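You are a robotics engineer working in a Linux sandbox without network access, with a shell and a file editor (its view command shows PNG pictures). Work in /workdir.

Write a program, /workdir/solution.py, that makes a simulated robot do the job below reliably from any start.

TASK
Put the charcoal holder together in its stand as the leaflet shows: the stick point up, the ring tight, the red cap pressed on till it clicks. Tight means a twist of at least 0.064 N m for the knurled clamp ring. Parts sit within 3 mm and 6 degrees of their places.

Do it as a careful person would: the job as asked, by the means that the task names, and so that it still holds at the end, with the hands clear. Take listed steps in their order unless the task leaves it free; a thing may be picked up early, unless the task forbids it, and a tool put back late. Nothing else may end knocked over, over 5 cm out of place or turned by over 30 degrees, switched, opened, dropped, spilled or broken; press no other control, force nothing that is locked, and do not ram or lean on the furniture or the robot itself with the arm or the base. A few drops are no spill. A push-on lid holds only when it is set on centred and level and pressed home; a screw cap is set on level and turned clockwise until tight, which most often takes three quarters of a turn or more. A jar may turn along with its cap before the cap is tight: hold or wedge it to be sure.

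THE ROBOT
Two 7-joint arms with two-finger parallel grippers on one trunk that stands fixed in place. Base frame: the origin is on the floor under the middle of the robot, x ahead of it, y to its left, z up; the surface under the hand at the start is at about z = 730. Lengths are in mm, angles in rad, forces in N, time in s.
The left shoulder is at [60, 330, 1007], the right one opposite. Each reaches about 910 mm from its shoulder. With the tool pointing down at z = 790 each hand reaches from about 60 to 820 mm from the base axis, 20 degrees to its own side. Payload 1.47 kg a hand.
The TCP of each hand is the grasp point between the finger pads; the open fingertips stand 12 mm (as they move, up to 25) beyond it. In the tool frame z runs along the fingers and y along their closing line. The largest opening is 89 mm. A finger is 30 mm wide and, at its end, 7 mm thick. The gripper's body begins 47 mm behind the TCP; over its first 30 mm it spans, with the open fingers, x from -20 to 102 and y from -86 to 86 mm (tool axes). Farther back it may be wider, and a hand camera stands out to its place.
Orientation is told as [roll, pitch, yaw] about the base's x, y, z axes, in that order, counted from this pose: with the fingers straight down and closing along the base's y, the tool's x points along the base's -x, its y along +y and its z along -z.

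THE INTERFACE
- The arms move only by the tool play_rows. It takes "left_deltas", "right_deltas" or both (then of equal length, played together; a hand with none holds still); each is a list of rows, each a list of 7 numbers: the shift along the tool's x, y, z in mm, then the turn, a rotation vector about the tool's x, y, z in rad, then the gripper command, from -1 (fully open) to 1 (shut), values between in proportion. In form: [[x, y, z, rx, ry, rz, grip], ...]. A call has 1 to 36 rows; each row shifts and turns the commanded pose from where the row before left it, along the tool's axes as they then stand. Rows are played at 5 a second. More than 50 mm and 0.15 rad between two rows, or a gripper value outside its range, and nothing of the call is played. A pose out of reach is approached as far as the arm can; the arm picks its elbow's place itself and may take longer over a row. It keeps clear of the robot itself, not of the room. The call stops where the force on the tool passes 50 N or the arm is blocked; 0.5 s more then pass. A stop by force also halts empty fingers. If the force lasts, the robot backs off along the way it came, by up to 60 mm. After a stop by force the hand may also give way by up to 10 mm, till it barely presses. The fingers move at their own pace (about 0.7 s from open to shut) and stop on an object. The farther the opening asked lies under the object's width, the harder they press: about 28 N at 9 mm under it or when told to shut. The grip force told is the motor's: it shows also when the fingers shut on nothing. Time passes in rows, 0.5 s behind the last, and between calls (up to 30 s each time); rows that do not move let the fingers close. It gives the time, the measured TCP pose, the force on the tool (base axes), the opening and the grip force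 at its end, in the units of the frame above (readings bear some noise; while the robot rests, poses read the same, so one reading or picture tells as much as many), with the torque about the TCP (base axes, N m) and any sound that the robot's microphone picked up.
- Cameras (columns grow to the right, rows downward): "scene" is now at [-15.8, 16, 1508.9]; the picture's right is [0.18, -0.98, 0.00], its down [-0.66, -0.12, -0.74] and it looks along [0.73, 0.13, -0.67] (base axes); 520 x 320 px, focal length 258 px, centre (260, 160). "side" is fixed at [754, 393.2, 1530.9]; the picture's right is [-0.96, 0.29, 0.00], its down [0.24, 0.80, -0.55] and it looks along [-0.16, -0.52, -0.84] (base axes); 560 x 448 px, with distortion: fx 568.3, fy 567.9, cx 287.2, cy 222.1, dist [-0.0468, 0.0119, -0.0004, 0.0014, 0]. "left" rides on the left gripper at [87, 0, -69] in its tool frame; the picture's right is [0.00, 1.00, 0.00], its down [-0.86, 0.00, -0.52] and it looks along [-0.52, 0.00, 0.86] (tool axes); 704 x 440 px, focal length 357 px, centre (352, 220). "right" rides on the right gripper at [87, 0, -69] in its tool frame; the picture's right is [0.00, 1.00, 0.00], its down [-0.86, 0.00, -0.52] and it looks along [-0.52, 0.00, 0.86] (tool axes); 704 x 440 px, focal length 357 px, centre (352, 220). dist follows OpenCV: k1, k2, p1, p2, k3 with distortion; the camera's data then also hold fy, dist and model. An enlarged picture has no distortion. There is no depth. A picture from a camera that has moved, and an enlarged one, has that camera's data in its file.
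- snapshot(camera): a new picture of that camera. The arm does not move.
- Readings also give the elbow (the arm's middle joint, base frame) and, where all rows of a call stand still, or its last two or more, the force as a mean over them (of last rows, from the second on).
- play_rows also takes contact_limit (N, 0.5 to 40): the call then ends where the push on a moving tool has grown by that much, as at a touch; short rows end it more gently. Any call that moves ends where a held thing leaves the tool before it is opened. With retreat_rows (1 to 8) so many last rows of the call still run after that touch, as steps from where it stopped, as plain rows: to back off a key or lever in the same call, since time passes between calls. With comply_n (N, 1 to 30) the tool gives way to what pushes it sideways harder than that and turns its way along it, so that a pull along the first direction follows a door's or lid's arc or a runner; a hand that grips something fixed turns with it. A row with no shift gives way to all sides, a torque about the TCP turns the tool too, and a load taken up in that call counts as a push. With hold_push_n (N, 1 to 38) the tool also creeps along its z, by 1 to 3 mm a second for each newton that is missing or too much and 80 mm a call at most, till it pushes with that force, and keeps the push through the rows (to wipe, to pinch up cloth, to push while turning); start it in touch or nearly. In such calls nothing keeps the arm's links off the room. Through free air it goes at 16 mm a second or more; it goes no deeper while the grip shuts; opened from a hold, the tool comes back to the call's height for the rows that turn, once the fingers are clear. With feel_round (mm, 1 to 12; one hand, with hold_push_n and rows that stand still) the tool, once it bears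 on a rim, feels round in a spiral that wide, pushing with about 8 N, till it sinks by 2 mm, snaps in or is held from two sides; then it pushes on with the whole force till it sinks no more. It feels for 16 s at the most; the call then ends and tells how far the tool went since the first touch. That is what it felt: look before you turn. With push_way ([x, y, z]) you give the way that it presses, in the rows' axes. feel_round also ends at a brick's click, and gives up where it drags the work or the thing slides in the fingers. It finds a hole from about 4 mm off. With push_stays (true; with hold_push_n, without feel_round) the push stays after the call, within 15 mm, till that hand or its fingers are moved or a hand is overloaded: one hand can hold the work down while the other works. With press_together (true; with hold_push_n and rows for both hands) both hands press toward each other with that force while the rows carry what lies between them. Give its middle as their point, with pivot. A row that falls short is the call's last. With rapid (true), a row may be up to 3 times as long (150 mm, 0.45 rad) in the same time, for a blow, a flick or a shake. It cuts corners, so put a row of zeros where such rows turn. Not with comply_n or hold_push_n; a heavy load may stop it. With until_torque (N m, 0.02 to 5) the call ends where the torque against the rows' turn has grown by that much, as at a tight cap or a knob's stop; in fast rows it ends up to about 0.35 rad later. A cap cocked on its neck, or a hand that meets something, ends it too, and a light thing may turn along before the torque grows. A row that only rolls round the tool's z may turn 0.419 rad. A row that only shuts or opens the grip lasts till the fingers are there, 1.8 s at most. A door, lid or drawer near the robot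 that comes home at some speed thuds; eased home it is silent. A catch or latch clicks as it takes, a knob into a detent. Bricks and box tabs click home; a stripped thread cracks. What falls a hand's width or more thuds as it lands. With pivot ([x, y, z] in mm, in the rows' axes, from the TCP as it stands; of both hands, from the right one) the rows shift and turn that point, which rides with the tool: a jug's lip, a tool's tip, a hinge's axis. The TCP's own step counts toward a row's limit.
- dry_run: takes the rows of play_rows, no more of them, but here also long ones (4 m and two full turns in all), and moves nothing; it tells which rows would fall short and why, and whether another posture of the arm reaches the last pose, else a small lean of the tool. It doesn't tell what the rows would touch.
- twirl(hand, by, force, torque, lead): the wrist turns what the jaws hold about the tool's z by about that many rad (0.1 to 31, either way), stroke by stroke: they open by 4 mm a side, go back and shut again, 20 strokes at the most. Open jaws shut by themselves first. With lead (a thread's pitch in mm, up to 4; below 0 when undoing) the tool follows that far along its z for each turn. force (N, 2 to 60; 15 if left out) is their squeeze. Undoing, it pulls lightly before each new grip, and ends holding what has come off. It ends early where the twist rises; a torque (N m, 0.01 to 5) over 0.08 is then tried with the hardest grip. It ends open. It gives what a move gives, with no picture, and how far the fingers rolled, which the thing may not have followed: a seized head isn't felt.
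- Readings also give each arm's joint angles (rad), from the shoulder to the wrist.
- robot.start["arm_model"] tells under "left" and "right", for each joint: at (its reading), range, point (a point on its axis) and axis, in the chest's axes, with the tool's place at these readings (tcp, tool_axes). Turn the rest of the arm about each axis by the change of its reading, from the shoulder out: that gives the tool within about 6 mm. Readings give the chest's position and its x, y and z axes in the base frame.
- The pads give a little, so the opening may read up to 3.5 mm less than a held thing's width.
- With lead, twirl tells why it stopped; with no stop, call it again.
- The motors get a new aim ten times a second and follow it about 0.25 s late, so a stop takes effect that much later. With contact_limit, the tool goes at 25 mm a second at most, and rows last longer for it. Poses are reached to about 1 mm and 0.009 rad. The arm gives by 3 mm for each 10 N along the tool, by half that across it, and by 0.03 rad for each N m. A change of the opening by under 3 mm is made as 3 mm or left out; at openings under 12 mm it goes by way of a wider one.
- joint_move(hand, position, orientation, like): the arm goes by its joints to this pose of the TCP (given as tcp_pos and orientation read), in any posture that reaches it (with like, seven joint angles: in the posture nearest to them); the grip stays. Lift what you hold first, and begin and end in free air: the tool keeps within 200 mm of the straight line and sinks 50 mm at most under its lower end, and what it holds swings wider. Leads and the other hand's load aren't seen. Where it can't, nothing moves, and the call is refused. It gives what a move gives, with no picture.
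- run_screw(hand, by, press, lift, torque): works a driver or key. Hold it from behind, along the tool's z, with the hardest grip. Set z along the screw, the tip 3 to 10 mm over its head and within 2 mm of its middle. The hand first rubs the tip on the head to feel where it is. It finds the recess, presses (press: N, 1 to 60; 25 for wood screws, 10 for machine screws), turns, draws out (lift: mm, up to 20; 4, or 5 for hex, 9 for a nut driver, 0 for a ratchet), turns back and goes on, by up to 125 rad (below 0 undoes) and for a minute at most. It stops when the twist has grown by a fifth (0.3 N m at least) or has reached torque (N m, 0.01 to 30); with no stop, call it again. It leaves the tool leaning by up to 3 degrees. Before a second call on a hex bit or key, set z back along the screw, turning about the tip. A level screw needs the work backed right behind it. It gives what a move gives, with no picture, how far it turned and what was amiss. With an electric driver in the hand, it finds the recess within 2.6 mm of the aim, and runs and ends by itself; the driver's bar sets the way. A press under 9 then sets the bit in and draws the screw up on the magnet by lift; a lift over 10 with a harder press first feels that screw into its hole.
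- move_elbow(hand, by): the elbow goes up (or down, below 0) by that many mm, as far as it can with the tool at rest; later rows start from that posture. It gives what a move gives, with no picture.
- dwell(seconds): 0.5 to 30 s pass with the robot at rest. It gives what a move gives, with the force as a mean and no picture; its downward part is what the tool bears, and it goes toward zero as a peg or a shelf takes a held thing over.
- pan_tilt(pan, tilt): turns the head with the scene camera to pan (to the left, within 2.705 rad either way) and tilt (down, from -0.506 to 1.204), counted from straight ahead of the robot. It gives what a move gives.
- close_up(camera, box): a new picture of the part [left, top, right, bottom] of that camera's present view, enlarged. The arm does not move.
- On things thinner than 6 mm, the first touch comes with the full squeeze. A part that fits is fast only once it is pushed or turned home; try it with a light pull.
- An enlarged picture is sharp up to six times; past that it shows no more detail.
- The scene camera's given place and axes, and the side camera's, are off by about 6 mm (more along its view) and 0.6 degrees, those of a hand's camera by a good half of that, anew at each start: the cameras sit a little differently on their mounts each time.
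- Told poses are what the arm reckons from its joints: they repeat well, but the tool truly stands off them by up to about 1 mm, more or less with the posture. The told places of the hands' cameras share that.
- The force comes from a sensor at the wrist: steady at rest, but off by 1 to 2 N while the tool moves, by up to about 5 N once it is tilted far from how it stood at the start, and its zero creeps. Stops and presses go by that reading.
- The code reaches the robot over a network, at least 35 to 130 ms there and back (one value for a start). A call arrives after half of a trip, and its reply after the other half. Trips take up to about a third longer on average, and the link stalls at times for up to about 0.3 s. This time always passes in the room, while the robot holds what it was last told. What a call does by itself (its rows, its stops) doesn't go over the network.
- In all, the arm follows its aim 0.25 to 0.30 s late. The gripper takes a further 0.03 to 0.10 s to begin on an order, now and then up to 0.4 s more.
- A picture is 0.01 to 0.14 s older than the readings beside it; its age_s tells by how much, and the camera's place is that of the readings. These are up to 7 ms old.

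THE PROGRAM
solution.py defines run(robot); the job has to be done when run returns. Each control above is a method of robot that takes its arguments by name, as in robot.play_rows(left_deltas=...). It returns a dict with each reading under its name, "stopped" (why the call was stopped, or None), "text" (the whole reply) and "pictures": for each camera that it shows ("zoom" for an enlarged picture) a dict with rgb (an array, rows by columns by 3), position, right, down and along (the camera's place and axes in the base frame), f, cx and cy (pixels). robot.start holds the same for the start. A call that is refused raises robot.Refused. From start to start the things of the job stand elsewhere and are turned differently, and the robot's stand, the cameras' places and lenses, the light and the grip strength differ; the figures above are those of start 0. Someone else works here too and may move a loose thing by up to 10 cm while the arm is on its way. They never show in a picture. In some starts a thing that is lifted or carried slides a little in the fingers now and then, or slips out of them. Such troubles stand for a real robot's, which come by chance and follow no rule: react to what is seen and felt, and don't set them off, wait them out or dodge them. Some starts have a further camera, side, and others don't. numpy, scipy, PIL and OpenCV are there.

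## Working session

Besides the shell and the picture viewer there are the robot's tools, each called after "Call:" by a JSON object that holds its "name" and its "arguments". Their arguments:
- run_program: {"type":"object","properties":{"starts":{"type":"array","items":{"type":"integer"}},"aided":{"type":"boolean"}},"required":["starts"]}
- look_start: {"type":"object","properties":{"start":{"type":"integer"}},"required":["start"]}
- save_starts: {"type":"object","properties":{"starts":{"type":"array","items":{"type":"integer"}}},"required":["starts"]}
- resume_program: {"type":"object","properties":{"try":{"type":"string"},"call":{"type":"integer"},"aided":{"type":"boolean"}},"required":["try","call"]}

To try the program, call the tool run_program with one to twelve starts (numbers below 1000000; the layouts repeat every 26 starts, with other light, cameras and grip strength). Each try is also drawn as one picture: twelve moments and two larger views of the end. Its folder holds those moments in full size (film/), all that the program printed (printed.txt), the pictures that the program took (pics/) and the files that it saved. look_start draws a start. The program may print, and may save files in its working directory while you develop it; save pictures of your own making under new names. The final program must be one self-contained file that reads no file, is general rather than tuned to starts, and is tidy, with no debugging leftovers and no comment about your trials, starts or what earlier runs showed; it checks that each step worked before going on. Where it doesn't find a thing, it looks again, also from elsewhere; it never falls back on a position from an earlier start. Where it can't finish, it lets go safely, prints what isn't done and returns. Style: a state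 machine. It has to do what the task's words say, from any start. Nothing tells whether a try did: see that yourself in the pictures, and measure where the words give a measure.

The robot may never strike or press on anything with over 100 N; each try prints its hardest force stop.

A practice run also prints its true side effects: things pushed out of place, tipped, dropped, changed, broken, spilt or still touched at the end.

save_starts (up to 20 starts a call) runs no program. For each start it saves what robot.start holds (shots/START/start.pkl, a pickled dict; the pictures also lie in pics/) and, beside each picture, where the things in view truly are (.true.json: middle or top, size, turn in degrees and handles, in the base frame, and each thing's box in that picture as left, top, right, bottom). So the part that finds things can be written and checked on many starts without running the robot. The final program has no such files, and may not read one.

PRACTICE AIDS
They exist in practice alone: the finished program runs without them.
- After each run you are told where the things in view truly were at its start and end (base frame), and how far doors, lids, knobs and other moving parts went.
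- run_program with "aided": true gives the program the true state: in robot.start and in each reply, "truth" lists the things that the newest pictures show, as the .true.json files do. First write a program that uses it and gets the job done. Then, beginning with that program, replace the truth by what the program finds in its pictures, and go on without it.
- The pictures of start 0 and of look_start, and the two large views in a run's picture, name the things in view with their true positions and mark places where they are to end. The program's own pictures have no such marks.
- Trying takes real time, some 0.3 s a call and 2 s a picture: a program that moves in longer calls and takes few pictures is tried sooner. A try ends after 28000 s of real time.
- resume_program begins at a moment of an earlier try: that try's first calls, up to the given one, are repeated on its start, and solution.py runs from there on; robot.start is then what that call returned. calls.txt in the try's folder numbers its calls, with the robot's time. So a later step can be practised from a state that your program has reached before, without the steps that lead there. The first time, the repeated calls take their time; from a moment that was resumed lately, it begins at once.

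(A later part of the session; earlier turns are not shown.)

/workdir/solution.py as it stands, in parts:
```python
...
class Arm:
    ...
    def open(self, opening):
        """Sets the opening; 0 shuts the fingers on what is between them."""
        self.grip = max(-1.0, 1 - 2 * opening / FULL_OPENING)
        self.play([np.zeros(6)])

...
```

Call:
{"name": "run_program", "arguments": {"starts": [13,14,15,16]}}

```text
start 13: the program ran to its end; ended at 409 s after 239 calls; force stops 0; side effects: none; picture: runs/040_start13/film.png
truly, at the start (base frame, mm): iron holder stand middle [686.0, 102.0, 748.0], turned -78.0 degrees; walnut holder barrel middle [730.0, -140.0, 782.0], turned -90.0 degrees; brass collet middle [665.0, -45.0, 763.0], turned -90.0 degrees; thick charcoal stick middle [730.0, -75.0, 777.0], turned -90.0 degrees; knurled clamp ring middle [665.0, -115.0, 764.0], turned -90.0 degrees; red point cap middle [730.0, -15.0, 767.0], turned -90.0 degrees
truly, at the end (base frame, mm): iron holder stand middle [686.0, 103.0, 748.0], turned -80.0 degrees; walnut holder barrel middle [686.0, 103.0, 785.0], turned -80.0 degrees; brass collet middle [686.0, 102.0, 827.0], turned -85.0 degrees; thick charcoal stick middle [686.0, 102.0, 831.0], turned -82.0 degrees; knurled clamp ring middle [686.0, 103.0, 838.0], turned -71.0 degrees; red point cap middle [686.0, 103.0, 866.0], turned -88.0 degrees
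Done: the holder is put together, the ring tight, the cap clicked on.

start 14: the program ran to its end; ended at 434 s after 265 calls; force stops 0; side effects: none; picture: runs/040_start14/film.png
truly, at the start (base frame, mm): iron holder stand middle [635.0, 101.0, 748.0], turned -102.0 degrees; walnut holder barrel middle [680.0, -140.0, 782.0], turned -90.0 degrees; brass collet middle [615.0, -45.0, 763.0], turned -90.0 degrees; thick charcoal stick middle [680.0, -75.0, 777.0], turned -90.0 degrees; knurled clamp ring middle [615.0, -115.0, 764.0], turned -90.0 degrees; red point cap middle [680.0, -15.0, 767.0], turned -90.0 degrees; holder parts board middle [655.0, -80.0, 746.0], turned -90.0 degrees
truly, at the end (base frame, mm): iron holder stand middle [634.0, 101.0, 748.0], turned -102.0 degrees; walnut holder barrel middle [634.0, 101.0, 785.0], turned -42.0 degrees; brass collet middle [634.0, 101.0, 827.0], turned -71.0 degrees; thick charcoal stick middle [634.0, 101.0, 831.0], turned -76.0 degrees; knurled clamp ring middle [634.0, 101.0, 838.0], turned -72.0 degrees; red point cap middle [634.0, 101.0, 866.0], turned -91.0 degrees; holder parts board middle [655.0, -80.0, 746.0], turned -90.0 degrees
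Done: the holder is put together, the ring tight, the cap clicked on.

start 15: the program ran to its end; ended at 413 s after 240 calls; force stops 0; side effects: none; picture: runs/040_start15/film.png
truly, at the start (base frame, mm): iron holder stand middle [657.0, 70.0, 748.0], turned -107.0 degrees; walnut holder barrel middle [680.0, -190.0, 782.0], turned -90.0 degrees; brass collet middle [615.0, -95.0, 763.0], turned -90.0 degrees; thick charcoal stick middle [680.0, -125.0, 777.0], turned -90.0 degrees; knurled clamp ring middle [615.0, -165.0, 764.0], turned -90.0 degrees; red point cap middle [680.0, -65.0, 767.0], turned -90.0 degrees; holder parts board middle [655.0, -130.0, 746.0], turned -90.0 degrees
truly, at the end (base frame, mm): iron holder stand middle [657.0, 70.0, 748.0], turned -107.0 degrees; walnut holder barrel middle [657.0, 70.0, 785.0], turned -48.0 degrees; brass collet middle [657.0, 70.0, 827.0], turned -74.0 degrees; thick charcoal stick middle [657.0, 70.0, 831.0], turned -75.0 degrees; knurled clamp ring middle [657.0, 70.0, 838.0], turned -78.0 degrees; red point cap middle [657.0, 70.0, 866.0], turned -77.0 degrees; holder parts board middle [655.0, -130.0, 746.0], turned -90.0 degrees
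Done: the holder is put together, the ring tight, the cap clicked on.

start 16: the program ran to its end; ended at 409 s after 250 calls; force stops 0; side effects: none; picture: runs/040_start16/film.png
truly, at the start (base frame, mm): iron holder stand middle [707.0, 228.0, 748.0], turned -74.0 degrees; walnut holder barrel middle [734.0, -41.0, 782.0], turned -87.0 degrees; brass collet middle [663.0, 50.0, 763.0], turned -87.0 degrees; thick charcoal stick middle [730.0, 24.0, 777.0], turned -87.0 degrees; knurled clamp ring middle [668.0, -20.0, 764.0], turned -87.0 degrees; red point cap middle [726.0, 84.0, 767.0], turned -87.0 degrees; holder parts board middle [705.0, 18.0, 746.0], turned -87.0 degrees
truly, at the end (base frame, mm): iron holder stand middle [707.0, 228.0, 748.0], turned -75.0 degrees; walnut holder barrel middle [707.0, 228.0, 785.0], turned -76.0 degrees; brass collet middle [707.0, 229.0, 827.0], turned -85.0 degrees; thick charcoal stick middle [707.0, 228.0, 831.0], turned -79.0 degrees; knurled clamp ring middle [707.0, 228.0, 838.0], turned -67.0 degrees; red point cap middle [707.0, 228.0, 866.0], turned -81.0 degrees; leaflet middle [934.0, 225.0, 863.0], turned -83.0 degrees
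Done: the holder is put together, the ring tight, the cap clicked on.
```

View /workdir/runs/040_start13/film.png

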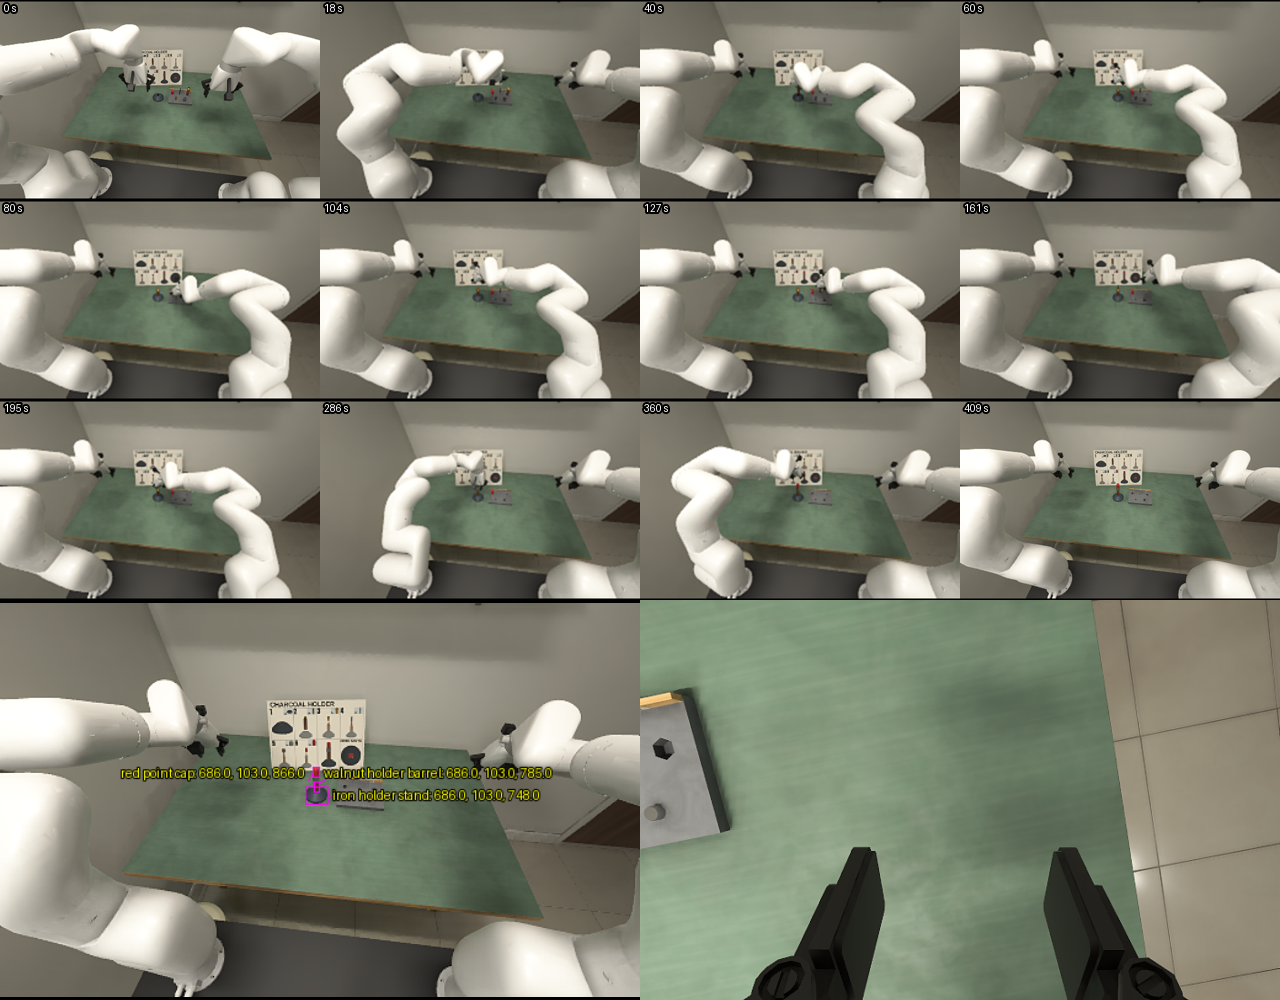

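```bash
cd /workdir && ls runs/040_start13 runs/040_start13/film | head -40; grep -v "play_rows\|dwell\|close_up\|joint_move\|snapshot" runs/040_start13/calls.txt | head; cat runs/040_start13/printed.txt; grep -h twirl runs/039_start21*/log.txt | sed 's/->.*STOP/ STOP/' | cut -c1-260
```

```text
runs/040_start13:
calls.txt
film
film.png
pics
printed.txt
solution.py

runs/040_start13/film:
00_0s.png
01_18s.png
02_40s.png
03_60s.png
04_80s.png
05_104s.png
06_127s.png
07_161s.png
08_195s.png
09_286s.png
10_360s.png
11_409s.png
156 286.3 s twirl
157 306.7 s twirl
Done: the holder is put together, the ring tight, the cap clicked on.
198 twirl hand=left by=26.0 force=15 lead=1.0 torque=0.1 -> [690.2, 21.4, 852.1] F[0.3, 0.1, -0.2] T[-0.02, 0.05, -0.01] w40.0/0.1 q[ 0.2  1.   0.5  0.9 -0.4  1.3 -2.7] t352.5
199 twirl hand=left by=7.5 force=15 lead=1.0 torque=0.1  STOP the twist at the wrist rose to the torque asked for HEARD None
180 twirl hand=left by=26.0 force=15 lead=1.0 torque=0.1 -> [705.2, 223.0, 852.4] F[0.2, 0.2, -0.2] T[-0.02, 0.02, 0.01] w40.7/0.0 q[-0.2  0.8  0.6  1.3 -0.4  1.1 -2.7] t314.9
181 twirl hand=left by=7.324999999999999 force=15 lead=1.0 torque=0.1  STOP the twist at the wrist rose to the torque asked for HEARD None
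201 twirl hand=left by=26.0 force=15 lead=1.0 torque=0.1 -> [699.5, 180.4, 852.4] F[-0.1, -0.2, 0.2] T[0.04, -0.01, 0.01] w40.8/0.0 q[-0.1  0.8  0.6  1.3 -0.4  1.2 -2.7] t345.1
202 twirl hand=left by=7.324999999999999 force=15 lead=1.0 torque=0.1  STOP the twist at the wrist rose to the torque asked for HEARD None
199 twirl hand=left by=26.0 force=15 lead=1.0 torque=0.1 -> [695.4, 77.2, 851.3] F[0.0, 0.2, 0.1] T[-0.03, -0.01, 0.0] w40.8/0.1 q[ 0.1  1.   0.5  1.  -0.4  1.2 -2.8] t338.2
200 twirl hand=left by=7.324999999999999 force=15 lead=1.0 torque=0.1  STOP the twist at the wrist rose to the torque asked for HEARD None
```

Call:
{"name": "run_program", "arguments": {"starts": [17,18,19,20,21,22,23,24,25]}}

```text
start 17: the program ran to its end; ended at 420 s after 250 calls; force stops 0; side effects: none; picture: runs/041_start17/film.png
truly, at the start (base frame, mm): iron holder stand middle [691.0, 60.0, 748.0], turned -99.0 degrees; walnut holder barrel middle [730.0, -190.0, 782.0], turned -90.0 degrees; brass collet middle [665.0, -95.0, 763.0], turned -90.0 degrees; thick charcoal stick middle [730.0, -125.0, 777.0], turned -90.0 degrees; knurled clamp ring middle [665.0, -165.0, 764.0], turned -90.0 degrees; red point cap middle [730.0, -65.0, 767.0], turned -90.0 degrees; holder parts board middle [705.0, -130.0, 746.0], turned -90.0 degrees
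truly, at the end (base frame, mm): iron holder stand middle [691.0, 60.0, 748.0], turned -101.0 degrees; walnut holder barrel middle [691.0, 60.0, 785.0], turned -42.0 degrees; brass collet middle [691.0, 59.0, 827.0], turned -86.0 degrees; thick charcoal stick middle [691.0, 59.0, 831.0], turned -84.0 degrees; knurled clamp ring middle [691.0, 60.0, 838.0], turned -72.0 degrees; red point cap middle [691.0, 60.0, 866.0], turned -95.0 degrees; holder parts board middle [705.0, -130.0, 746.0], turned -90.0 degrees
Done: the holder is put together, the ring tight, the cap clicked on.

start 18: the program ran to its end; ended at 418 s after 261 calls; force stops 0; side effects: none; picture: runs/041_start18/film.png
truly, at the start (base frame, mm): iron holder stand middle [601.0, 156.0, 748.0], turned -78.0 degrees; walnut holder barrel middle [638.0, -91.0, 782.0], turned -86.0 degrees; brass collet middle [567.0, 0.0, 763.0], turned -86.0 degrees; thick charcoal stick middle [634.0, -26.0, 777.0], turned -86.0 degrees; knurled clamp ring middle [571.0, -70.0, 764.0], turned -86.0 degrees; red point cap middle [630.0, 34.0, 767.0], turned -86.0 degrees; holder parts board middle [609.0, -32.0, 746.0], turned -86.0 degrees
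truly, at the end (base frame, mm): iron holder stand middle [601.0, 156.0, 748.0], turned -80.0 degrees; walnut holder barrel middle [601.0, 156.0, 785.0], turned -80.0 degrees; brass collet middle [601.0, 156.0, 827.0], turned -58.0 degrees; thick charcoal stick middle [601.0, 156.0, 831.0], turned -73.0 degrees; knurled clamp ring middle [601.0, 156.0, 838.0], turned -67.0 degrees; red point cap middle [601.0, 156.0, 866.0], turned -86.0 degrees; leaflet middle [830.0, 144.0, 863.0], turned -91.0 degrees
Done: the holder is put together, the ring tight, the cap clicked on.

start 19: the program ran to its end; ended at 405 s after 249 calls; force stops 0; side effects: none; picture: runs/041_start19/film.png
truly, at the start (base frame, mm): iron holder stand middle [602.0, 29.0, 748.0], turned -109.0 degrees; walnut holder barrel middle [634.0, -239.0, 782.0], turned -86.0 degrees; brass collet middle [563.0, -148.0, 763.0], turned -86.0 degrees; thick charcoal stick middle [630.0, -174.0, 777.0], turned -86.0 degrees; knurled clamp ring middle [568.0, -218.0, 764.0], turned -86.0 degrees; red point cap middle [626.0, -114.0, 767.0], turned -86.0 degrees; holder parts board middle [606.0, -180.0, 746.0], turned -86.0 degrees
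truly, at the end (base frame, mm): iron holder stand middle [602.0, 29.0, 748.0], turned -111.0 degrees; walnut holder barrel middle [602.0, 29.0, 785.0], turned -52.0 degrees; brass collet middle [601.0, 29.0, 827.0], turned -83.0 degrees; thick charcoal stick middle [602.0, 29.0, 831.0], turned -65.0 degrees; knurled clamp ring middle [602.0, 29.0, 838.0], turned -57.0 degrees; red point cap middle [602.0, 29.0, 866.0], turned -75.0 degrees; holder parts board middle [606.0, -180.0, 746.0], turned -86.0 degrees
Done: the holder is put together, the ring tight, the cap clicked on.

start 20: the program ran to its end; ended at 409 s after 253 calls; force stops 0; side effects: none; picture: runs/041_start20/film.png
truly, at the start (base frame, mm): iron holder stand middle [644.0, 63.0, 748.0], turned -98.0 degrees; walnut holder barrel middle [680.0, -190.0, 782.0], turned -90.0 degrees; brass collet middle [615.0, -95.0, 763.0], turned -90.0 degrees; thick charcoal stick middle [680.0, -125.0, 777.0], turned -90.0 degrees; knurled clamp ring middle [615.0, -165.0, 764.0], turned -90.0 degrees; red point cap middle [680.0, -65.0, 767.0], turned -90.0 degrees; holder parts board middle [655.0, -130.0, 746.0], turned -90.0 degrees
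truly, at the end (base frame, mm): iron holder stand middle [644.0, 63.0, 748.0], turned -101.0 degrees; walnut holder barrel middle [644.0, 63.0, 785.0], turned -41.0 degrees; brass collet middle [644.0, 63.0, 827.0], turned -86.0 degrees; thick charcoal stick middle [644.0, 63.0, 831.0], turned -73.0 degrees; knurled clamp ring middle [644.0, 63.0, 838.0], turned -71.0 degrees; red point cap middle [644.0, 63.0, 866.0], turned -88.0 degrees; holder parts board middle [655.0, -130.0, 746.0], turned -90.0 degrees
Done: the holder is put together, the ring tight, the cap clicked on.

start 21: the program ran to its end; ended at 393 s after 245 calls; force stops 0; side effects: none; picture: runs/041_start21/film.png
truly, at the start (base frame, mm): iron holder stand middle [632.0, 167.0, 748.0], turned -91.0 degrees; walnut holder barrel middle [680.0, -90.0, 782.0], turned -90.0 degrees; brass collet middle [615.0, 5.0, 763.0], turned -90.0 degrees; thick charcoal stick middle [680.0, -25.0, 777.0], turned -90.0 degrees; knurled clamp ring middle [615.0, -65.0, 764.0], turned -90.0 degrees; red point cap middle [680.0, 35.0, 767.0], turned -90.0 degrees; holder parts board middle [655.0, -30.0, 746.0], turned -90.0 degrees
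truly, at the end (base frame, mm): iron holder stand middle [632.0, 167.0, 748.0], turned -91.0 degrees; walnut holder barrel middle [632.0, 167.0, 785.0], turned -31.0 degrees; brass collet middle [632.0, 166.0, 827.0], turned -82.0 degrees; thick charcoal stick middle [631.0, 167.0, 831.0], turned -83.0 degrees; knurled clamp ring middle [632.0, 167.0, 838.0], turned -60.0 degrees; red point cap middle [632.0, 167.0, 866.0], turned -80.0 degrees
Done: the holder is put together, the ring tight, the cap clicked on.

start 22: the program ran to its end; ended at 416 s after 254 calls; force stops 0; side effects: none; picture: runs/041_start22/film.png
truly, at the start (base frame, mm): iron holder stand middle [692.0, 78.0, 748.0], turned -103.0 degrees; walnut holder barrel middle [730.0, -190.0, 782.0], turned -90.0 degrees; brass collet middle [665.0, -95.0, 763.0], turned -90.0 degrees; thick charcoal stick middle [730.0, -125.0, 777.0], turned -90.0 degrees; knurled clamp ring middle [665.0, -165.0, 764.0], turned -90.0 degrees; red point cap middle [730.0, -65.0, 767.0], turned -90.0 degrees; holder parts board middle [705.0, -130.0, 746.0], turned -90.0 degrees
truly, at the end (base frame, mm): iron holder stand middle [691.0, 79.0, 748.0], turned -104.0 degrees; walnut holder barrel middle [692.0, 78.0, 785.0], turned -44.0 degrees; brass collet middle [691.0, 79.0, 827.0], turned -75.0 degrees; thick charcoal stick middle [691.0, 79.0, 831.0], turned -83.0 degrees; knurled clamp ring middle [692.0, 79.0, 838.0], turned -74.0 degrees; red point cap middle [692.0, 79.0, 866.0], turned -75.0 degrees; holder parts board middle [705.0, -130.0, 746.0], turned -90.0 degrees
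Done: the holder is put together, the ring tight, the cap clicked on.

start 23: the program ran to its end; ended at 447 s after 261 calls; force stops 0; side effects: none; picture: runs/041_start23/film.png
truly, at the start (base frame, mm): iron holder stand middle [691.0, 115.0, 748.0], turned -97.0 degrees; walnut holder barrel middle [737.0, -133.0, 782.0], turned -85.0 degrees; brass collet middle [664.0, -43.0, 763.0], turned -85.0 degrees; thick charcoal stick middle [732.0, -68.0, 777.0], turned -85.0 degrees; knurled clamp ring middle [670.0, -113.0, 764.0], turned -85.0 degrees; red point cap middle [727.0, -8.0, 767.0], turned -85.0 degrees; holder parts board middle [707.0, -75.0, 746.0], turned -85.0 degrees
truly, at the end (base frame, mm): iron holder stand middle [691.0, 115.0, 748.0], turned -97.0 degrees; walnut holder barrel middle [691.0, 115.0, 785.0], turned -37.0 degrees; brass collet middle [691.0, 115.0, 827.0], turned -84.0 degrees; thick charcoal stick middle [691.0, 115.0, 831.0], turned -75.0 degrees; knurled clamp ring middle [691.0, 115.0, 838.0], turned -63.0 degrees; red point cap middle [691.0, 115.0, 866.0], turned -60.0 degrees
Done: the holder is put together, the ring tight, the cap clicked on.

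start 24: the program ran to its end; ended at 545 s after 323 calls; force stops 0; side effects: none; picture: runs/041_start24/film.png
truly, at the start (base frame, mm): iron holder stand middle [683.0, 6.0, 748.0], turned -81.0 degrees; walnut holder barrel middle [730.0, -240.0, 782.0], turned -90.0 degrees; brass collet middle [665.0, -145.0, 763.0], turned -90.0 degrees; thick charcoal stick middle [730.0, -175.0, 777.0], turned -90.0 degrees; knurled clamp ring middle [665.0, -215.0, 764.0], turned -90.0 degrees; red point cap middle [730.0, -115.0, 767.0], turned -90.0 degrees; holder parts board middle [705.0, -180.0, 746.0], turned -90.0 degrees
truly, at the end (base frame, mm): iron holder stand middle [682.0, 6.0, 748.0], turned -83.0 degrees; walnut holder barrel middle [683.0, 6.0, 785.0], turned -83.0 degrees; brass collet middle [682.0, 6.0, 827.0], turned -132.0 degrees; thick charcoal stick middle [682.0, 6.0, 831.0], turned -45.0 degrees; knurled clamp ring middle [683.0, 6.0, 838.0], turned -73.0 degrees; red point cap middle [683.0, 6.0, 866.0], turned 51.0 degrees; holder parts board middle [705.0, -180.0, 746.0], turned -90.0 degrees
collet: it has left the fingers
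cap: it has left the fingers
Done: the holder is put together, the ring tight, the cap clicked on.

start 25: the program ran to its end; ended at 417 s after 260 calls; force stops 0; side effects: none; picture: runs/041_start25/film.png
truly, at the start (base frame, mm): iron holder stand middle [652.0, 22.0, 748.0], turned -80.0 degrees; walnut holder barrel middle [680.0, -240.0, 782.0], turned -90.0 degrees; brass collet middle [615.0, -145.0, 763.0], turned -90.0 degrees; thick charcoal stick middle [680.0, -175.0, 777.0], turned -90.0 degrees; knurled clamp ring middle [615.0, -215.0, 764.0], turned -90.0 degrees; red point cap middle [680.0, -115.0, 767.0], turned -90.0 degrees; holder parts board middle [655.0, -180.0, 746.0], turned -90.0 degrees
truly, at the end (base frame, mm): iron holder stand middle [652.0, 22.0, 748.0], turned -81.0 degrees; walnut holder barrel middle [652.0, 22.0, 785.0], turned -82.0 degrees; brass collet middle [652.0, 22.0, 827.0], turned -76.0 degrees; thick charcoal stick middle [652.0, 22.0, 831.0], turned -62.0 degrees; knurled clamp ring middle [652.0, 22.0, 838.0], turned -78.0 degrees; red point cap middle [652.0, 22.0, 866.0], turned -89.0 degrees; holder parts board middle [655.0, -180.0, 746.0], turned -90.0 degrees
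Done: the holder is put together, the ring tight, the cap clicked on.
```

```bash
cd /workdir && cmp solution.py runs/041_start25/solution.py && cmp solution.py runs/040_start13/solution.py && echo same && ls runs/041_start24/pics | grep -v json | tr '\n' ' ' && grep -v "play_rows\|dwell\|close_up\|joint_move" runs/041_start24/calls.txt && python - <<'E'
import glob,cv2,numpy as np,os,re
tiles=[]
for r in sorted(glob.glob('runs/04[01]_start*'),key=lambda r:int(r.split('start')[1])):
    Z=sorted(p for p in glob.glob(r+'/pics/*zoom*') if not p.endswith('json'))
    tw=[int(l.split()[0]) for l in open(r+'/calls.txt') if 'twirl' in l]
    print(r,len(Z),tw,os.path.basename(Z[-1]) if Z else None)
E
```

```text
same
000_left.png 000_right.png 000_scene.png 000_side.png 005_left.png 010_right.png 015_left.png 016_zoom.png 023_zoom.png 026_zoom.png 037_zoom.png 038_zoom.png 051_zoom.png 057_zoom.png 063_zoom.png 067_zoom.png 087_right.png 088_zoom.png 090_zoom.png 093_zoom.png 098_zoom.png 102_zoom.png 116_zoom.png 117_zoom.png 135_zoom.png 141_zoom.png 146_zoom.png 150_zoom.png 160_zoom.png 161_zoom.png 177_zoom.png 183_zoom.png 188_zoom.png 192_zoom.png 201_zoom.png 202_zoom.png 217_zoom.png 222_zoom.png 229_zoom.png 241_zoom.png 246_zoom.png 252_zoom.png 255_zoom.png 269_left.png 270_zoom.png 273_zoom.png 278_zoom.png 282_zoom.png 296_zoom.png 297_zoom.png 314_zoom.png 319_zoom.png 325_zoom.png 357_zoom.png 362_zoom.png 4 5.7 s snapshot
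8 11.8 s snapshot
12 17.5 s snapshot
71 104.1 s snapshot
199 349.9 s twirl
200 370.4 s twirl
232 417.2 s snapshot
runs/040_start13 37 [156, 157] 273_zoom.png
runs/040_start14 37 [182, 183] 302_zoom.png
runs/040_start15 37 [164, 165] 275_zoom.png
runs/040_start16 37 [166, 167] 286_zoom.png
runs/041_start17 37 [170, 171] 285_zoom.png
runs/041_start18 39 [174] 296_zoom.png
runs/041_start19 37 [168, 169] 284_zoom.png
runs/041_start20 37 [171, 172] 287_zoom.png
runs/041_start21 37 [167] 279_zoom.png
runs/041_start22 38 [169, 170] 288_zoom.png
runs/041_start23 37 [167, 168] 297_zoom.png
runs/041_start24 46 [199, 200] 362_zoom.png
runs/041_start25 37 [176, 177] 295_zoom.png
```

View /workdir/runs/041_start24/film.png

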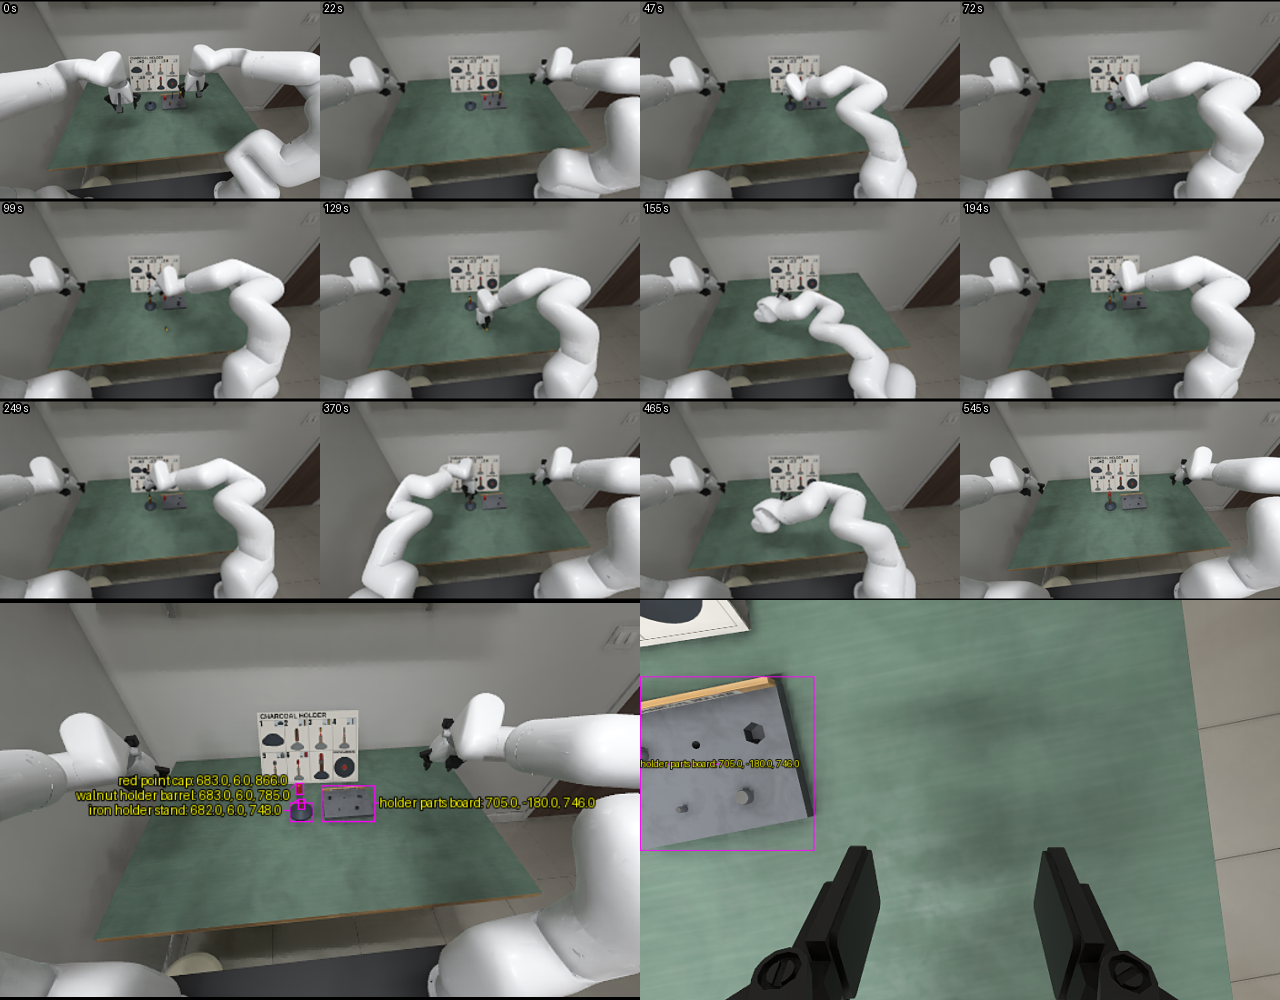

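```bash
cd /workdir && python - <<'E'
import glob,cv2,numpy as np,os
A=[]
for r in sorted(glob.glob('runs/04[01]_start*'),key=lambda r:int(r.split('start')[1])):
    Z=sorted(p for p in glob.glob(r+'/pics/*zoom*') if not p.endswith('json'))
    red=lambda p:(lambda i:((i[...,2]>1.8*i[...,1])&(i[...,2]>90)).mean())(cv2.imread(p).astype(float))
    n=[int(os.path.basename(p)[:3]) for p in Z]
    P=sorted(int(os.path.basename(p)[:3]) for p in glob.glob(r+'/pics/*.png'))
    first=next(k for k in range(len(Z)-14,len(Z)) if red(Z[k])>0.04 and all(red(q)>0.01 or j for j,q in enumerate(Z[k:k+1])))
    pair=[cv2.resize(cv2.imread(p)[:,132:572],(200,200),interpolation=cv2.INTER_AREA) for p in (Z[first-1],Z[-1])]
    im=np.hstack(pair); cv2.putText(im,r.split('_')[1],(3,16),0,0.55,(0,255,255),2); A.append(im)
    T=[l.split()[:2] for l in open(r+'/calls.txt')]; tw=[i for i,l in enumerate(open(r+'/calls.txt')) if 'twirl' in l]
    print(r,'twirl took',round(float(T[tw[-1]][1])-float(T[tw[0]-1][1])),'s')
for p in ('087_right','269_left'):
    im=cv2.resize(cv2.imread(f'runs/041_start24/pics/{p}.png')[:352],(400,200),interpolation=cv2.INTER_AREA); cv2.putText(im,'24 after slip',(3,16),0,0.55,(0,255,255),2); A.append(im)
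cv2.imwrite('final_sheet.jpg',np.vstack([np.hstack(A[i:i+3]) for i in range(0,15,3)]))
E
```

```text
runs/040_start13 twirl took 82 s
runs/040_start14 twirl took 83 s
runs/040_start15 twirl took 84 s
runs/040_start16 twirl took 83 s
runs/041_start17 twirl took 85 s
runs/041_start18 twirl took 69 s
runs/041_start19 twirl took 82 s
runs/041_start20 twirl took 83 s
runs/041_start21 twirl took 70 s
runs/041_start22 twirl took 82 s
runs/041_start23 twirl took 82 s
runs/041_start24 twirl took 84 s
runs/041_start25 twirl took 82 s
```

View /workdir/final_sheet.jpg

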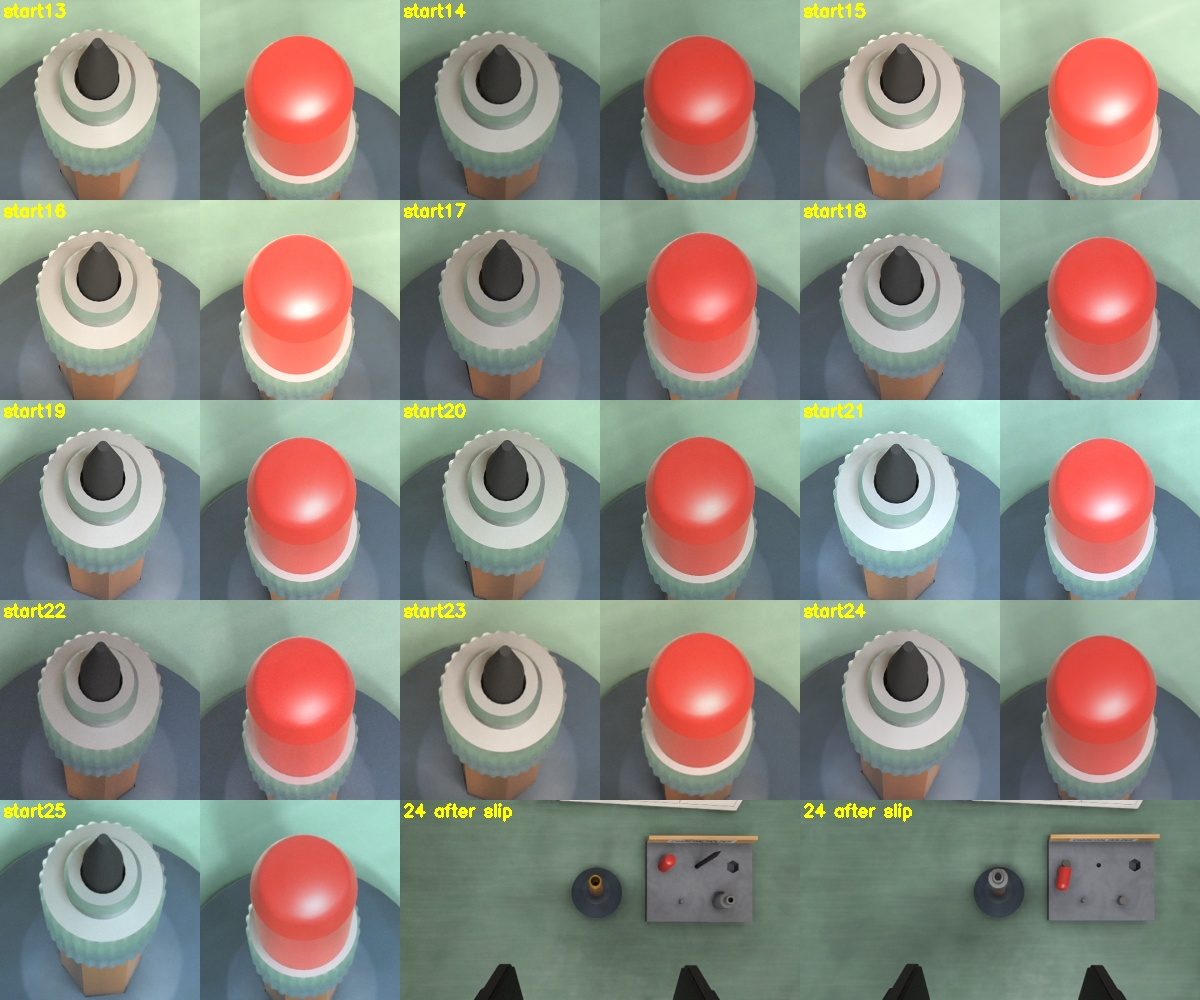

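Call:
{"name": "run_program", "arguments": {"starts": [48211,90377,130562,271828,314159,402117,555001,618034,707107,812345,866025,999331]}}

```text
start 48211: the program ran to its end; ended at 420 s after 261 calls; force stops 0; side effects: none; picture: runs/042_start48211/film.png
truly, at the start (base frame, mm): iron holder stand middle [678.0, 48.0, 748.0], turned -90.0 degrees; walnut holder barrel middle [730.0, -190.0, 782.0], turned -90.0 degrees; brass collet middle [665.0, -95.0, 763.0], turned -90.0 degrees; thick charcoal stick middle [730.0, -125.0, 777.0], turned -90.0 degrees; knurled clamp ring middle [665.0, -165.0, 764.0], turned -90.0 degrees; red point cap middle [730.0, -65.0, 767.0], turned -90.0 degrees; holder parts board middle [705.0, -130.0, 746.0], turned -90.0 degrees
truly, at the end (base frame, mm): iron holder stand middle [678.0, 48.0, 748.0], turned -91.0 degrees; walnut holder barrel middle [678.0, 48.0, 785.0], turned -91.0 degrees; brass collet middle [678.0, 48.0, 827.0], turned -85.0 degrees; thick charcoal stick middle [678.0, 48.0, 831.0], turned -84.0 degrees; knurled clamp ring middle [678.0, 48.0, 838.0], turned -82.0 degrees; red point cap middle [678.0, 48.0, 866.0], turned -82.0 degrees; holder parts board middle [705.0, -130.0, 746.0], turned -90.0 degrees
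Done: the holder is put together, the ring tight, the cap clicked on.

start 90377: the program ran to its end; ended at 407 s after 240 calls; force stops 0; side effects: none; picture: runs/042_start90377/film.png
truly, at the start (base frame, mm): iron holder stand middle [657.0, 104.0, 748.0], turned -88.0 degrees; walnut holder barrel middle [683.0, -132.0, 782.0], turned -88.0 degrees; brass collet middle [614.0, -40.0, 763.0], turned -88.0 degrees; thick charcoal stick middle [680.0, -67.0, 777.0], turned -88.0 degrees; knurled clamp ring middle [617.0, -110.0, 764.0], turned -88.0 degrees; red point cap middle [678.0, -7.0, 767.0], turned -88.0 degrees; holder parts board middle [655.0, -73.0, 746.0], turned -88.0 degrees
truly, at the end (base frame, mm): iron holder stand middle [657.0, 104.0, 748.0], turned -88.0 degrees; walnut holder barrel middle [657.0, 104.0, 785.0], turned -28.0 degrees; brass collet middle [657.0, 104.0, 827.0], turned -71.0 degrees; thick charcoal stick middle [657.0, 104.0, 831.0], turned -78.0 degrees; knurled clamp ring middle [657.0, 104.0, 838.0], turned -75.0 degrees; red point cap middle [657.0, 104.0, 866.0], turned -74.0 degrees
Done: the holder is put together, the ring tight, the cap clicked on.

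start 130562: the program ran to its end; ended at 413 s after 255 calls; force stops 0; side effects: none; picture: runs/042_start130562/film.png
truly, at the start (base frame, mm): iron holder stand middle [707.0, 228.0, 748.0], turned -74.0 degrees; walnut holder barrel middle [734.0, -40.0, 782.0], turned -87.0 degrees; brass collet middle [663.0, 51.0, 763.0], turned -87.0 degrees; thick charcoal stick middle [730.0, 25.0, 777.0], turned -87.0 degrees; knurled clamp ring middle [668.0, -19.0, 764.0], turned -87.0 degrees; red point cap middle [726.0, 84.0, 767.0], turned -87.0 degrees; holder parts board middle [705.0, 18.0, 746.0], turned -87.0 degrees
truly, at the end (base frame, mm): iron holder stand middle [707.0, 228.0, 748.0], turned -75.0 degrees; walnut holder barrel middle [707.0, 228.0, 785.0], turned -15.0 degrees; brass collet middle [707.0, 229.0, 827.0], turned -85.0 degrees; thick charcoal stick middle [707.0, 229.0, 831.0], turned -75.0 degrees; knurled clamp ring middle [707.0, 228.0, 838.0], turned -62.0 degrees; red point cap middle [707.0, 228.0, 866.0], turned -77.0 degrees; leaflet middle [934.0, 225.0, 863.0], turned -83.0 degrees
Done: the holder is put together, the ring tight, the cap clicked on.

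start 271828: the program ran to its end; ended at 421 s after 262 calls; force stops 0; side effects: none; picture: runs/042_start271828/film.png
truly, at the start (base frame, mm): iron holder stand middle [683.0, 6.0, 748.0], turned -81.0 degrees; walnut holder barrel middle [730.0, -240.0, 782.0], turned -90.0 degrees; brass collet middle [665.0, -145.0, 763.0], turned -90.0 degrees; thick charcoal stick middle [730.0, -175.0, 777.0], turned -90.0 degrees; knurled clamp ring middle [665.0, -215.0, 764.0], turned -90.0 degrees; red point cap middle [730.0, -115.0, 767.0], turned -90.0 degrees; holder parts board middle [705.0, -180.0, 746.0], turned -90.0 degrees
truly, at the end (base frame, mm): iron holder stand middle [683.0, 6.0, 748.0], turned -81.0 degrees; walnut holder barrel middle [683.0, 6.0, 785.0], turned -81.0 degrees; brass collet middle [682.0, 6.0, 827.0], turned -80.0 degrees; thick charcoal stick middle [682.0, 6.0, 831.0], turned -77.0 degrees; knurled clamp ring middle [683.0, 6.0, 838.0], turned -71.0 degrees; red point cap middle [683.0, 6.0, 866.0], turned -92.0 degrees; holder parts board middle [705.0, -180.0, 746.0], turned -90.0 degrees
Done: the holder is put together, the ring tight, the cap clicked on.

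start 314159: the program ran to its end; ended at 407 s after 248 calls; force stops 0; side effects: none; picture: runs/042_start314159/film.png
truly, at the start (base frame, mm): iron holder stand middle [657.0, 104.0, 748.0], turned -88.0 degrees; walnut holder barrel middle [683.0, -132.0, 782.0], turned -88.0 degrees; brass collet middle [614.0, -40.0, 763.0], turned -88.0 degrees; thick charcoal stick middle [680.0, -67.0, 777.0], turned -88.0 degrees; knurled clamp ring middle [617.0, -110.0, 764.0], turned -88.0 degrees; red point cap middle [678.0, -7.0, 767.0], turned -88.0 degrees; holder parts board middle [655.0, -73.0, 746.0], turned -88.0 degrees
truly, at the end (base frame, mm): iron holder stand middle [657.0, 104.0, 748.0], turned -89.0 degrees; walnut holder barrel middle [657.0, 104.0, 785.0], turned -31.0 degrees; brass collet middle [657.0, 104.0, 827.0], turned -73.0 degrees; thick charcoal stick middle [657.0, 104.0, 831.0], turned -81.0 degrees; knurled clamp ring middle [657.0, 104.0, 838.0], turned -75.0 degrees; red point cap middle [657.0, 104.0, 866.0], turned -75.0 degrees
Done: the holder is put together, the ring tight, the cap clicked on.

start 402117: the program ran to its end; ended at 420 s after 258 calls; force stops 0; side effects: none; picture: runs/042_start402117/film.png
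truly, at the start (base frame, mm): iron holder stand middle [657.0, 104.0, 748.0], turned -88.0 degrees; walnut holder barrel middle [683.0, -132.0, 782.0], turned -88.0 degrees; brass collet middle [614.0, -40.0, 763.0], turned -88.0 degrees; thick charcoal stick middle [680.0, -67.0, 777.0], turned -88.0 degrees; knurled clamp ring middle [617.0, -110.0, 764.0], turned -88.0 degrees; red point cap middle [678.0, -7.0, 767.0], turned -88.0 degrees; holder parts board middle [655.0, -73.0, 746.0], turned -88.0 degrees
truly, at the end (base frame, mm): iron holder stand middle [657.0, 104.0, 748.0], turned -89.0 degrees; walnut holder barrel middle [657.0, 104.0, 785.0], turned -29.0 degrees; brass collet middle [657.0, 104.0, 827.0], turned -73.0 degrees; thick charcoal stick middle [657.0, 104.0, 831.0], turned -78.0 degrees; knurled clamp ring middle [657.0, 104.0, 838.0], turned -76.0 degrees; red point cap middle [657.0, 104.0, 866.0], turned -73.0 degrees
Done: the holder is put together, the ring tight, the cap clicked on.

start 555001: the program ran to its end; ended at 401 s after 252 calls; force stops 0; side effects: none; picture: runs/042_start555001/film.png
truly, at the start (base frame, mm): iron holder stand middle [633.0, 162.0, 748.0], turned -81.0 degrees; walnut holder barrel middle [680.0, -90.0, 782.0], turned -90.0 degrees; brass collet middle [615.0, 5.0, 763.0], turned -90.0 degrees; thick charcoal stick middle [680.0, -25.0, 777.0], turned -90.0 degrees; knurled clamp ring middle [615.0, -65.0, 764.0], turned -90.0 degrees; red point cap middle [680.0, 35.0, 767.0], turned -90.0 degrees
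truly, at the end (base frame, mm): iron holder stand middle [633.0, 162.0, 748.0], turned -81.0 degrees; walnut holder barrel middle [633.0, 162.0, 785.0], turned -21.0 degrees; brass collet middle [633.0, 162.0, 827.0], turned -74.0 degrees; thick charcoal stick middle [633.0, 162.0, 831.0], turned -72.0 degrees; knurled clamp ring middle [633.0, 162.0, 838.0], turned -71.0 degrees; red point cap middle [633.0, 162.0, 866.0], turned -91.0 degrees; leaflet middle [889.0, 195.0, 863.0], turned -91.0 degrees
Done: the holder is put together, the ring tight, the cap clicked on.

start 618034: the program ran to its end; ended at 407 s after 254 calls; force stops 0; side effects: none; picture: runs/042_start618034/film.png
truly, at the start (base frame, mm): iron holder stand middle [635.0, 101.0, 748.0], turned -102.0 degrees; walnut holder barrel middle [680.0, -140.0, 782.0], turned -90.0 degrees; brass collet middle [615.0, -45.0, 763.0], turned -90.0 degrees; thick charcoal stick middle [680.0, -75.0, 777.0], turned -90.0 degrees; knurled clamp ring middle [615.0, -115.0, 764.0], turned -90.0 degrees; red point cap middle [680.0, -15.0, 767.0], turned -90.0 degrees; holder parts board middle [655.0, -80.0, 746.0], turned -90.0 degrees; leaflet middle [879.0, 6.0, 863.0], turned -81.0 degrees
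truly, at the end (base frame, mm): iron holder stand middle [634.0, 102.0, 748.0], turned -105.0 degrees; walnut holder barrel middle [634.0, 101.0, 785.0], turned -45.0 degrees; brass collet middle [634.0, 102.0, 827.0], turned -73.0 degrees; thick charcoal stick middle [634.0, 102.0, 831.0], turned -74.0 degrees; knurled clamp ring middle [634.0, 101.0, 838.0], turned -75.0 degrees; red point cap middle [634.0, 101.0, 866.0], turned -92.0 degrees; holder parts board middle [655.0, -80.0, 746.0], turned -90.0 degrees
Done: the holder is put together, the ring tight, the cap clicked on.

start 707107: the program ran to its end; ended at 432 s after 253 calls; force stops 0; side effects: none; picture: runs/042_start707107/film.png
truly, at the start (base frame, mm): iron holder stand middle [695.0, 77.0, 748.0], turned -102.0 degrees; walnut holder barrel middle [730.0, -190.0, 782.0], turned -90.0 degrees; brass collet middle [665.0, -95.0, 763.0], turned -90.0 degrees; thick charcoal stick middle [730.0, -125.0, 777.0], turned -90.0 degrees; knurled clamp ring middle [665.0, -165.0, 764.0], turned -90.0 degrees; red point cap middle [730.0, -65.0, 767.0], turned -90.0 degrees
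truly, at the end (base frame, mm): iron holder stand middle [695.0, 77.0, 748.0], turned -102.0 degrees; walnut holder barrel middle [695.0, 77.0, 785.0], turned -42.0 degrees; brass collet middle [695.0, 77.0, 827.0], turned -68.0 degrees; thick charcoal stick middle [695.0, 76.0, 831.0], turned -73.0 degrees; knurled clamp ring middle [695.0, 77.0, 838.0], turned -71.0 degrees; red point cap middle [695.0, 77.0, 866.0], turned -72.0 degrees; holder parts board middle [705.0, -130.0, 746.0], turned -90.0 degrees
Done: the holder is put together, the ring tight, the cap clicked on.

start 812345: the program ran to its end; ended at 404 s after 248 calls; force stops 0; side effects: none; picture: runs/042_start812345/film.png
truly, at the start (base frame, mm): iron holder stand middle [657.0, 104.0, 748.0], turned -88.0 degrees; walnut holder barrel middle [683.0, -132.0, 782.0], turned -88.0 degrees; brass collet middle [614.0, -40.0, 763.0], turned -88.0 degrees; thick charcoal stick middle [680.0, -67.0, 777.0], turned -88.0 degrees; knurled clamp ring middle [617.0, -110.0, 764.0], turned -88.0 degrees; red point cap middle [678.0, -7.0, 767.0], turned -88.0 degrees; holder parts board middle [655.0, -73.0, 746.0], turned -88.0 degrees
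truly, at the end (base frame, mm): iron holder stand middle [657.0, 104.0, 748.0], turned -89.0 degrees; walnut holder barrel middle [657.0, 104.0, 785.0], turned -29.0 degrees; brass collet middle [657.0, 104.0, 827.0], turned -72.0 degrees; thick charcoal stick middle [657.0, 104.0, 831.0], turned -86.0 degrees; knurled clamp ring middle [657.0, 104.0, 838.0], turned -73.0 degrees; red point cap middle [657.0, 104.0, 866.0], turned -74.0 degrees
Done: the holder is put together, the ring tight, the cap clicked on.

start 866025: the program ran to its end; ended at 403 s after 250 calls; force stops 0; side effects: none; picture: runs/042_start866025/film.png
truly, at the start (base frame, mm): iron holder stand middle [691.0, 60.0, 748.0], turned -99.0 degrees; walnut holder barrel middle [730.0, -190.0, 782.0], turned -90.0 degrees; brass collet middle [665.0, -95.0, 763.0], turned -90.0 degrees; thick charcoal stick middle [730.0, -125.0, 777.0], turned -90.0 degrees; knurled clamp ring middle [665.0, -165.0, 764.0], turned -90.0 degrees; red point cap middle [730.0, -65.0, 767.0], turned -90.0 degrees; holder parts board middle [705.0, -130.0, 746.0], turned -90.0 degrees
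truly, at the end (base frame, mm): iron holder stand middle [691.0, 60.0, 748.0], turned -101.0 degrees; walnut holder barrel middle [691.0, 60.0, 785.0], turned -41.0 degrees; brass collet middle [691.0, 60.0, 827.0], turned -89.0 degrees; thick charcoal stick middle [691.0, 60.0, 831.0], turned -72.0 degrees; knurled clamp ring middle [691.0, 60.0, 838.0], turned -71.0 degrees; red point cap middle [691.0, 60.0, 866.0], turned -91.0 degrees; holder parts board middle [705.0, -130.0, 746.0], turned -90.0 degrees
Done: the holder is put together, the ring tight, the cap clicked on.

start 999331: the program ran to its end; ended at 390 s after 248 calls; force stops 0; side effects: none; picture: runs/042_start999331/film.png
truly, at the start (base frame, mm): iron holder stand middle [632.0, 166.0, 748.0], turned -91.0 degrees; walnut holder barrel middle [680.0, -90.0, 782.0], turned -90.0 degrees; brass collet middle [615.0, 5.0, 763.0], turned -90.0 degrees; thick charcoal stick middle [680.0, -25.0, 777.0], turned -90.0 degrees; knurled clamp ring middle [615.0, -65.0, 764.0], turned -90.0 degrees; red point cap middle [680.0, 35.0, 767.0], turned -90.0 degrees; holder parts board middle [655.0, -30.0, 746.0], turned -90.0 degrees
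truly, at the end (base frame, mm): iron holder stand middle [632.0, 166.0, 748.0], turned -91.0 degrees; walnut holder barrel middle [632.0, 166.0, 785.0], turned -31.0 degrees; brass collet middle [632.0, 167.0, 827.0], turned -85.0 degrees; thick charcoal stick middle [632.0, 167.0, 831.0], turned -81.0 degrees; knurled clamp ring middle [632.0, 166.0, 838.0], turned -59.0 degrees; red point cap middle [632.0, 166.0, 866.0], turned -81.0 degrees
Done: the holder is put together, the ring tight, the cap clicked on.
```

```bash
cd /workdir && cmp solution.py runs/042_start999331/solution.py && echo "solution.py is the tested file" && python - <<'E'
import glob,cv2,numpy as np
A=[]
for r in sorted(glob.glob('runs/042_start*'),key=lambda r:int(r.split('start')[1])):
    Z=sorted(p for p in glob.glob(r+'/pics/*zoom*') if not p.endswith('json'))
    red=lambda p:(lambda i:((i[...,2]>1.8*i[...,1])&(i[...,2]>90)).mean())(cv2.imread(p).astype(float))
    first=next(k for k in range(len(Z)-14,len(Z)) if red(Z[k])>0.04)
    im=np.hstack([cv2.resize(cv2.imread(p)[:,132:572],(200,200),interpolation=cv2.INTER_AREA) for p in (Z[first-1],Z[-1])])
    cv2.putText(im,r.split('_')[1],(3,16),0,0.55,(0,255,255),2); A.append(im)
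cv2.imwrite('final_sheet2.jpg',np.vstack([np.hstack(A[i:i+3]) for i in range(0,12,3)]))
E
```

```text
solution.py is the tested file
```

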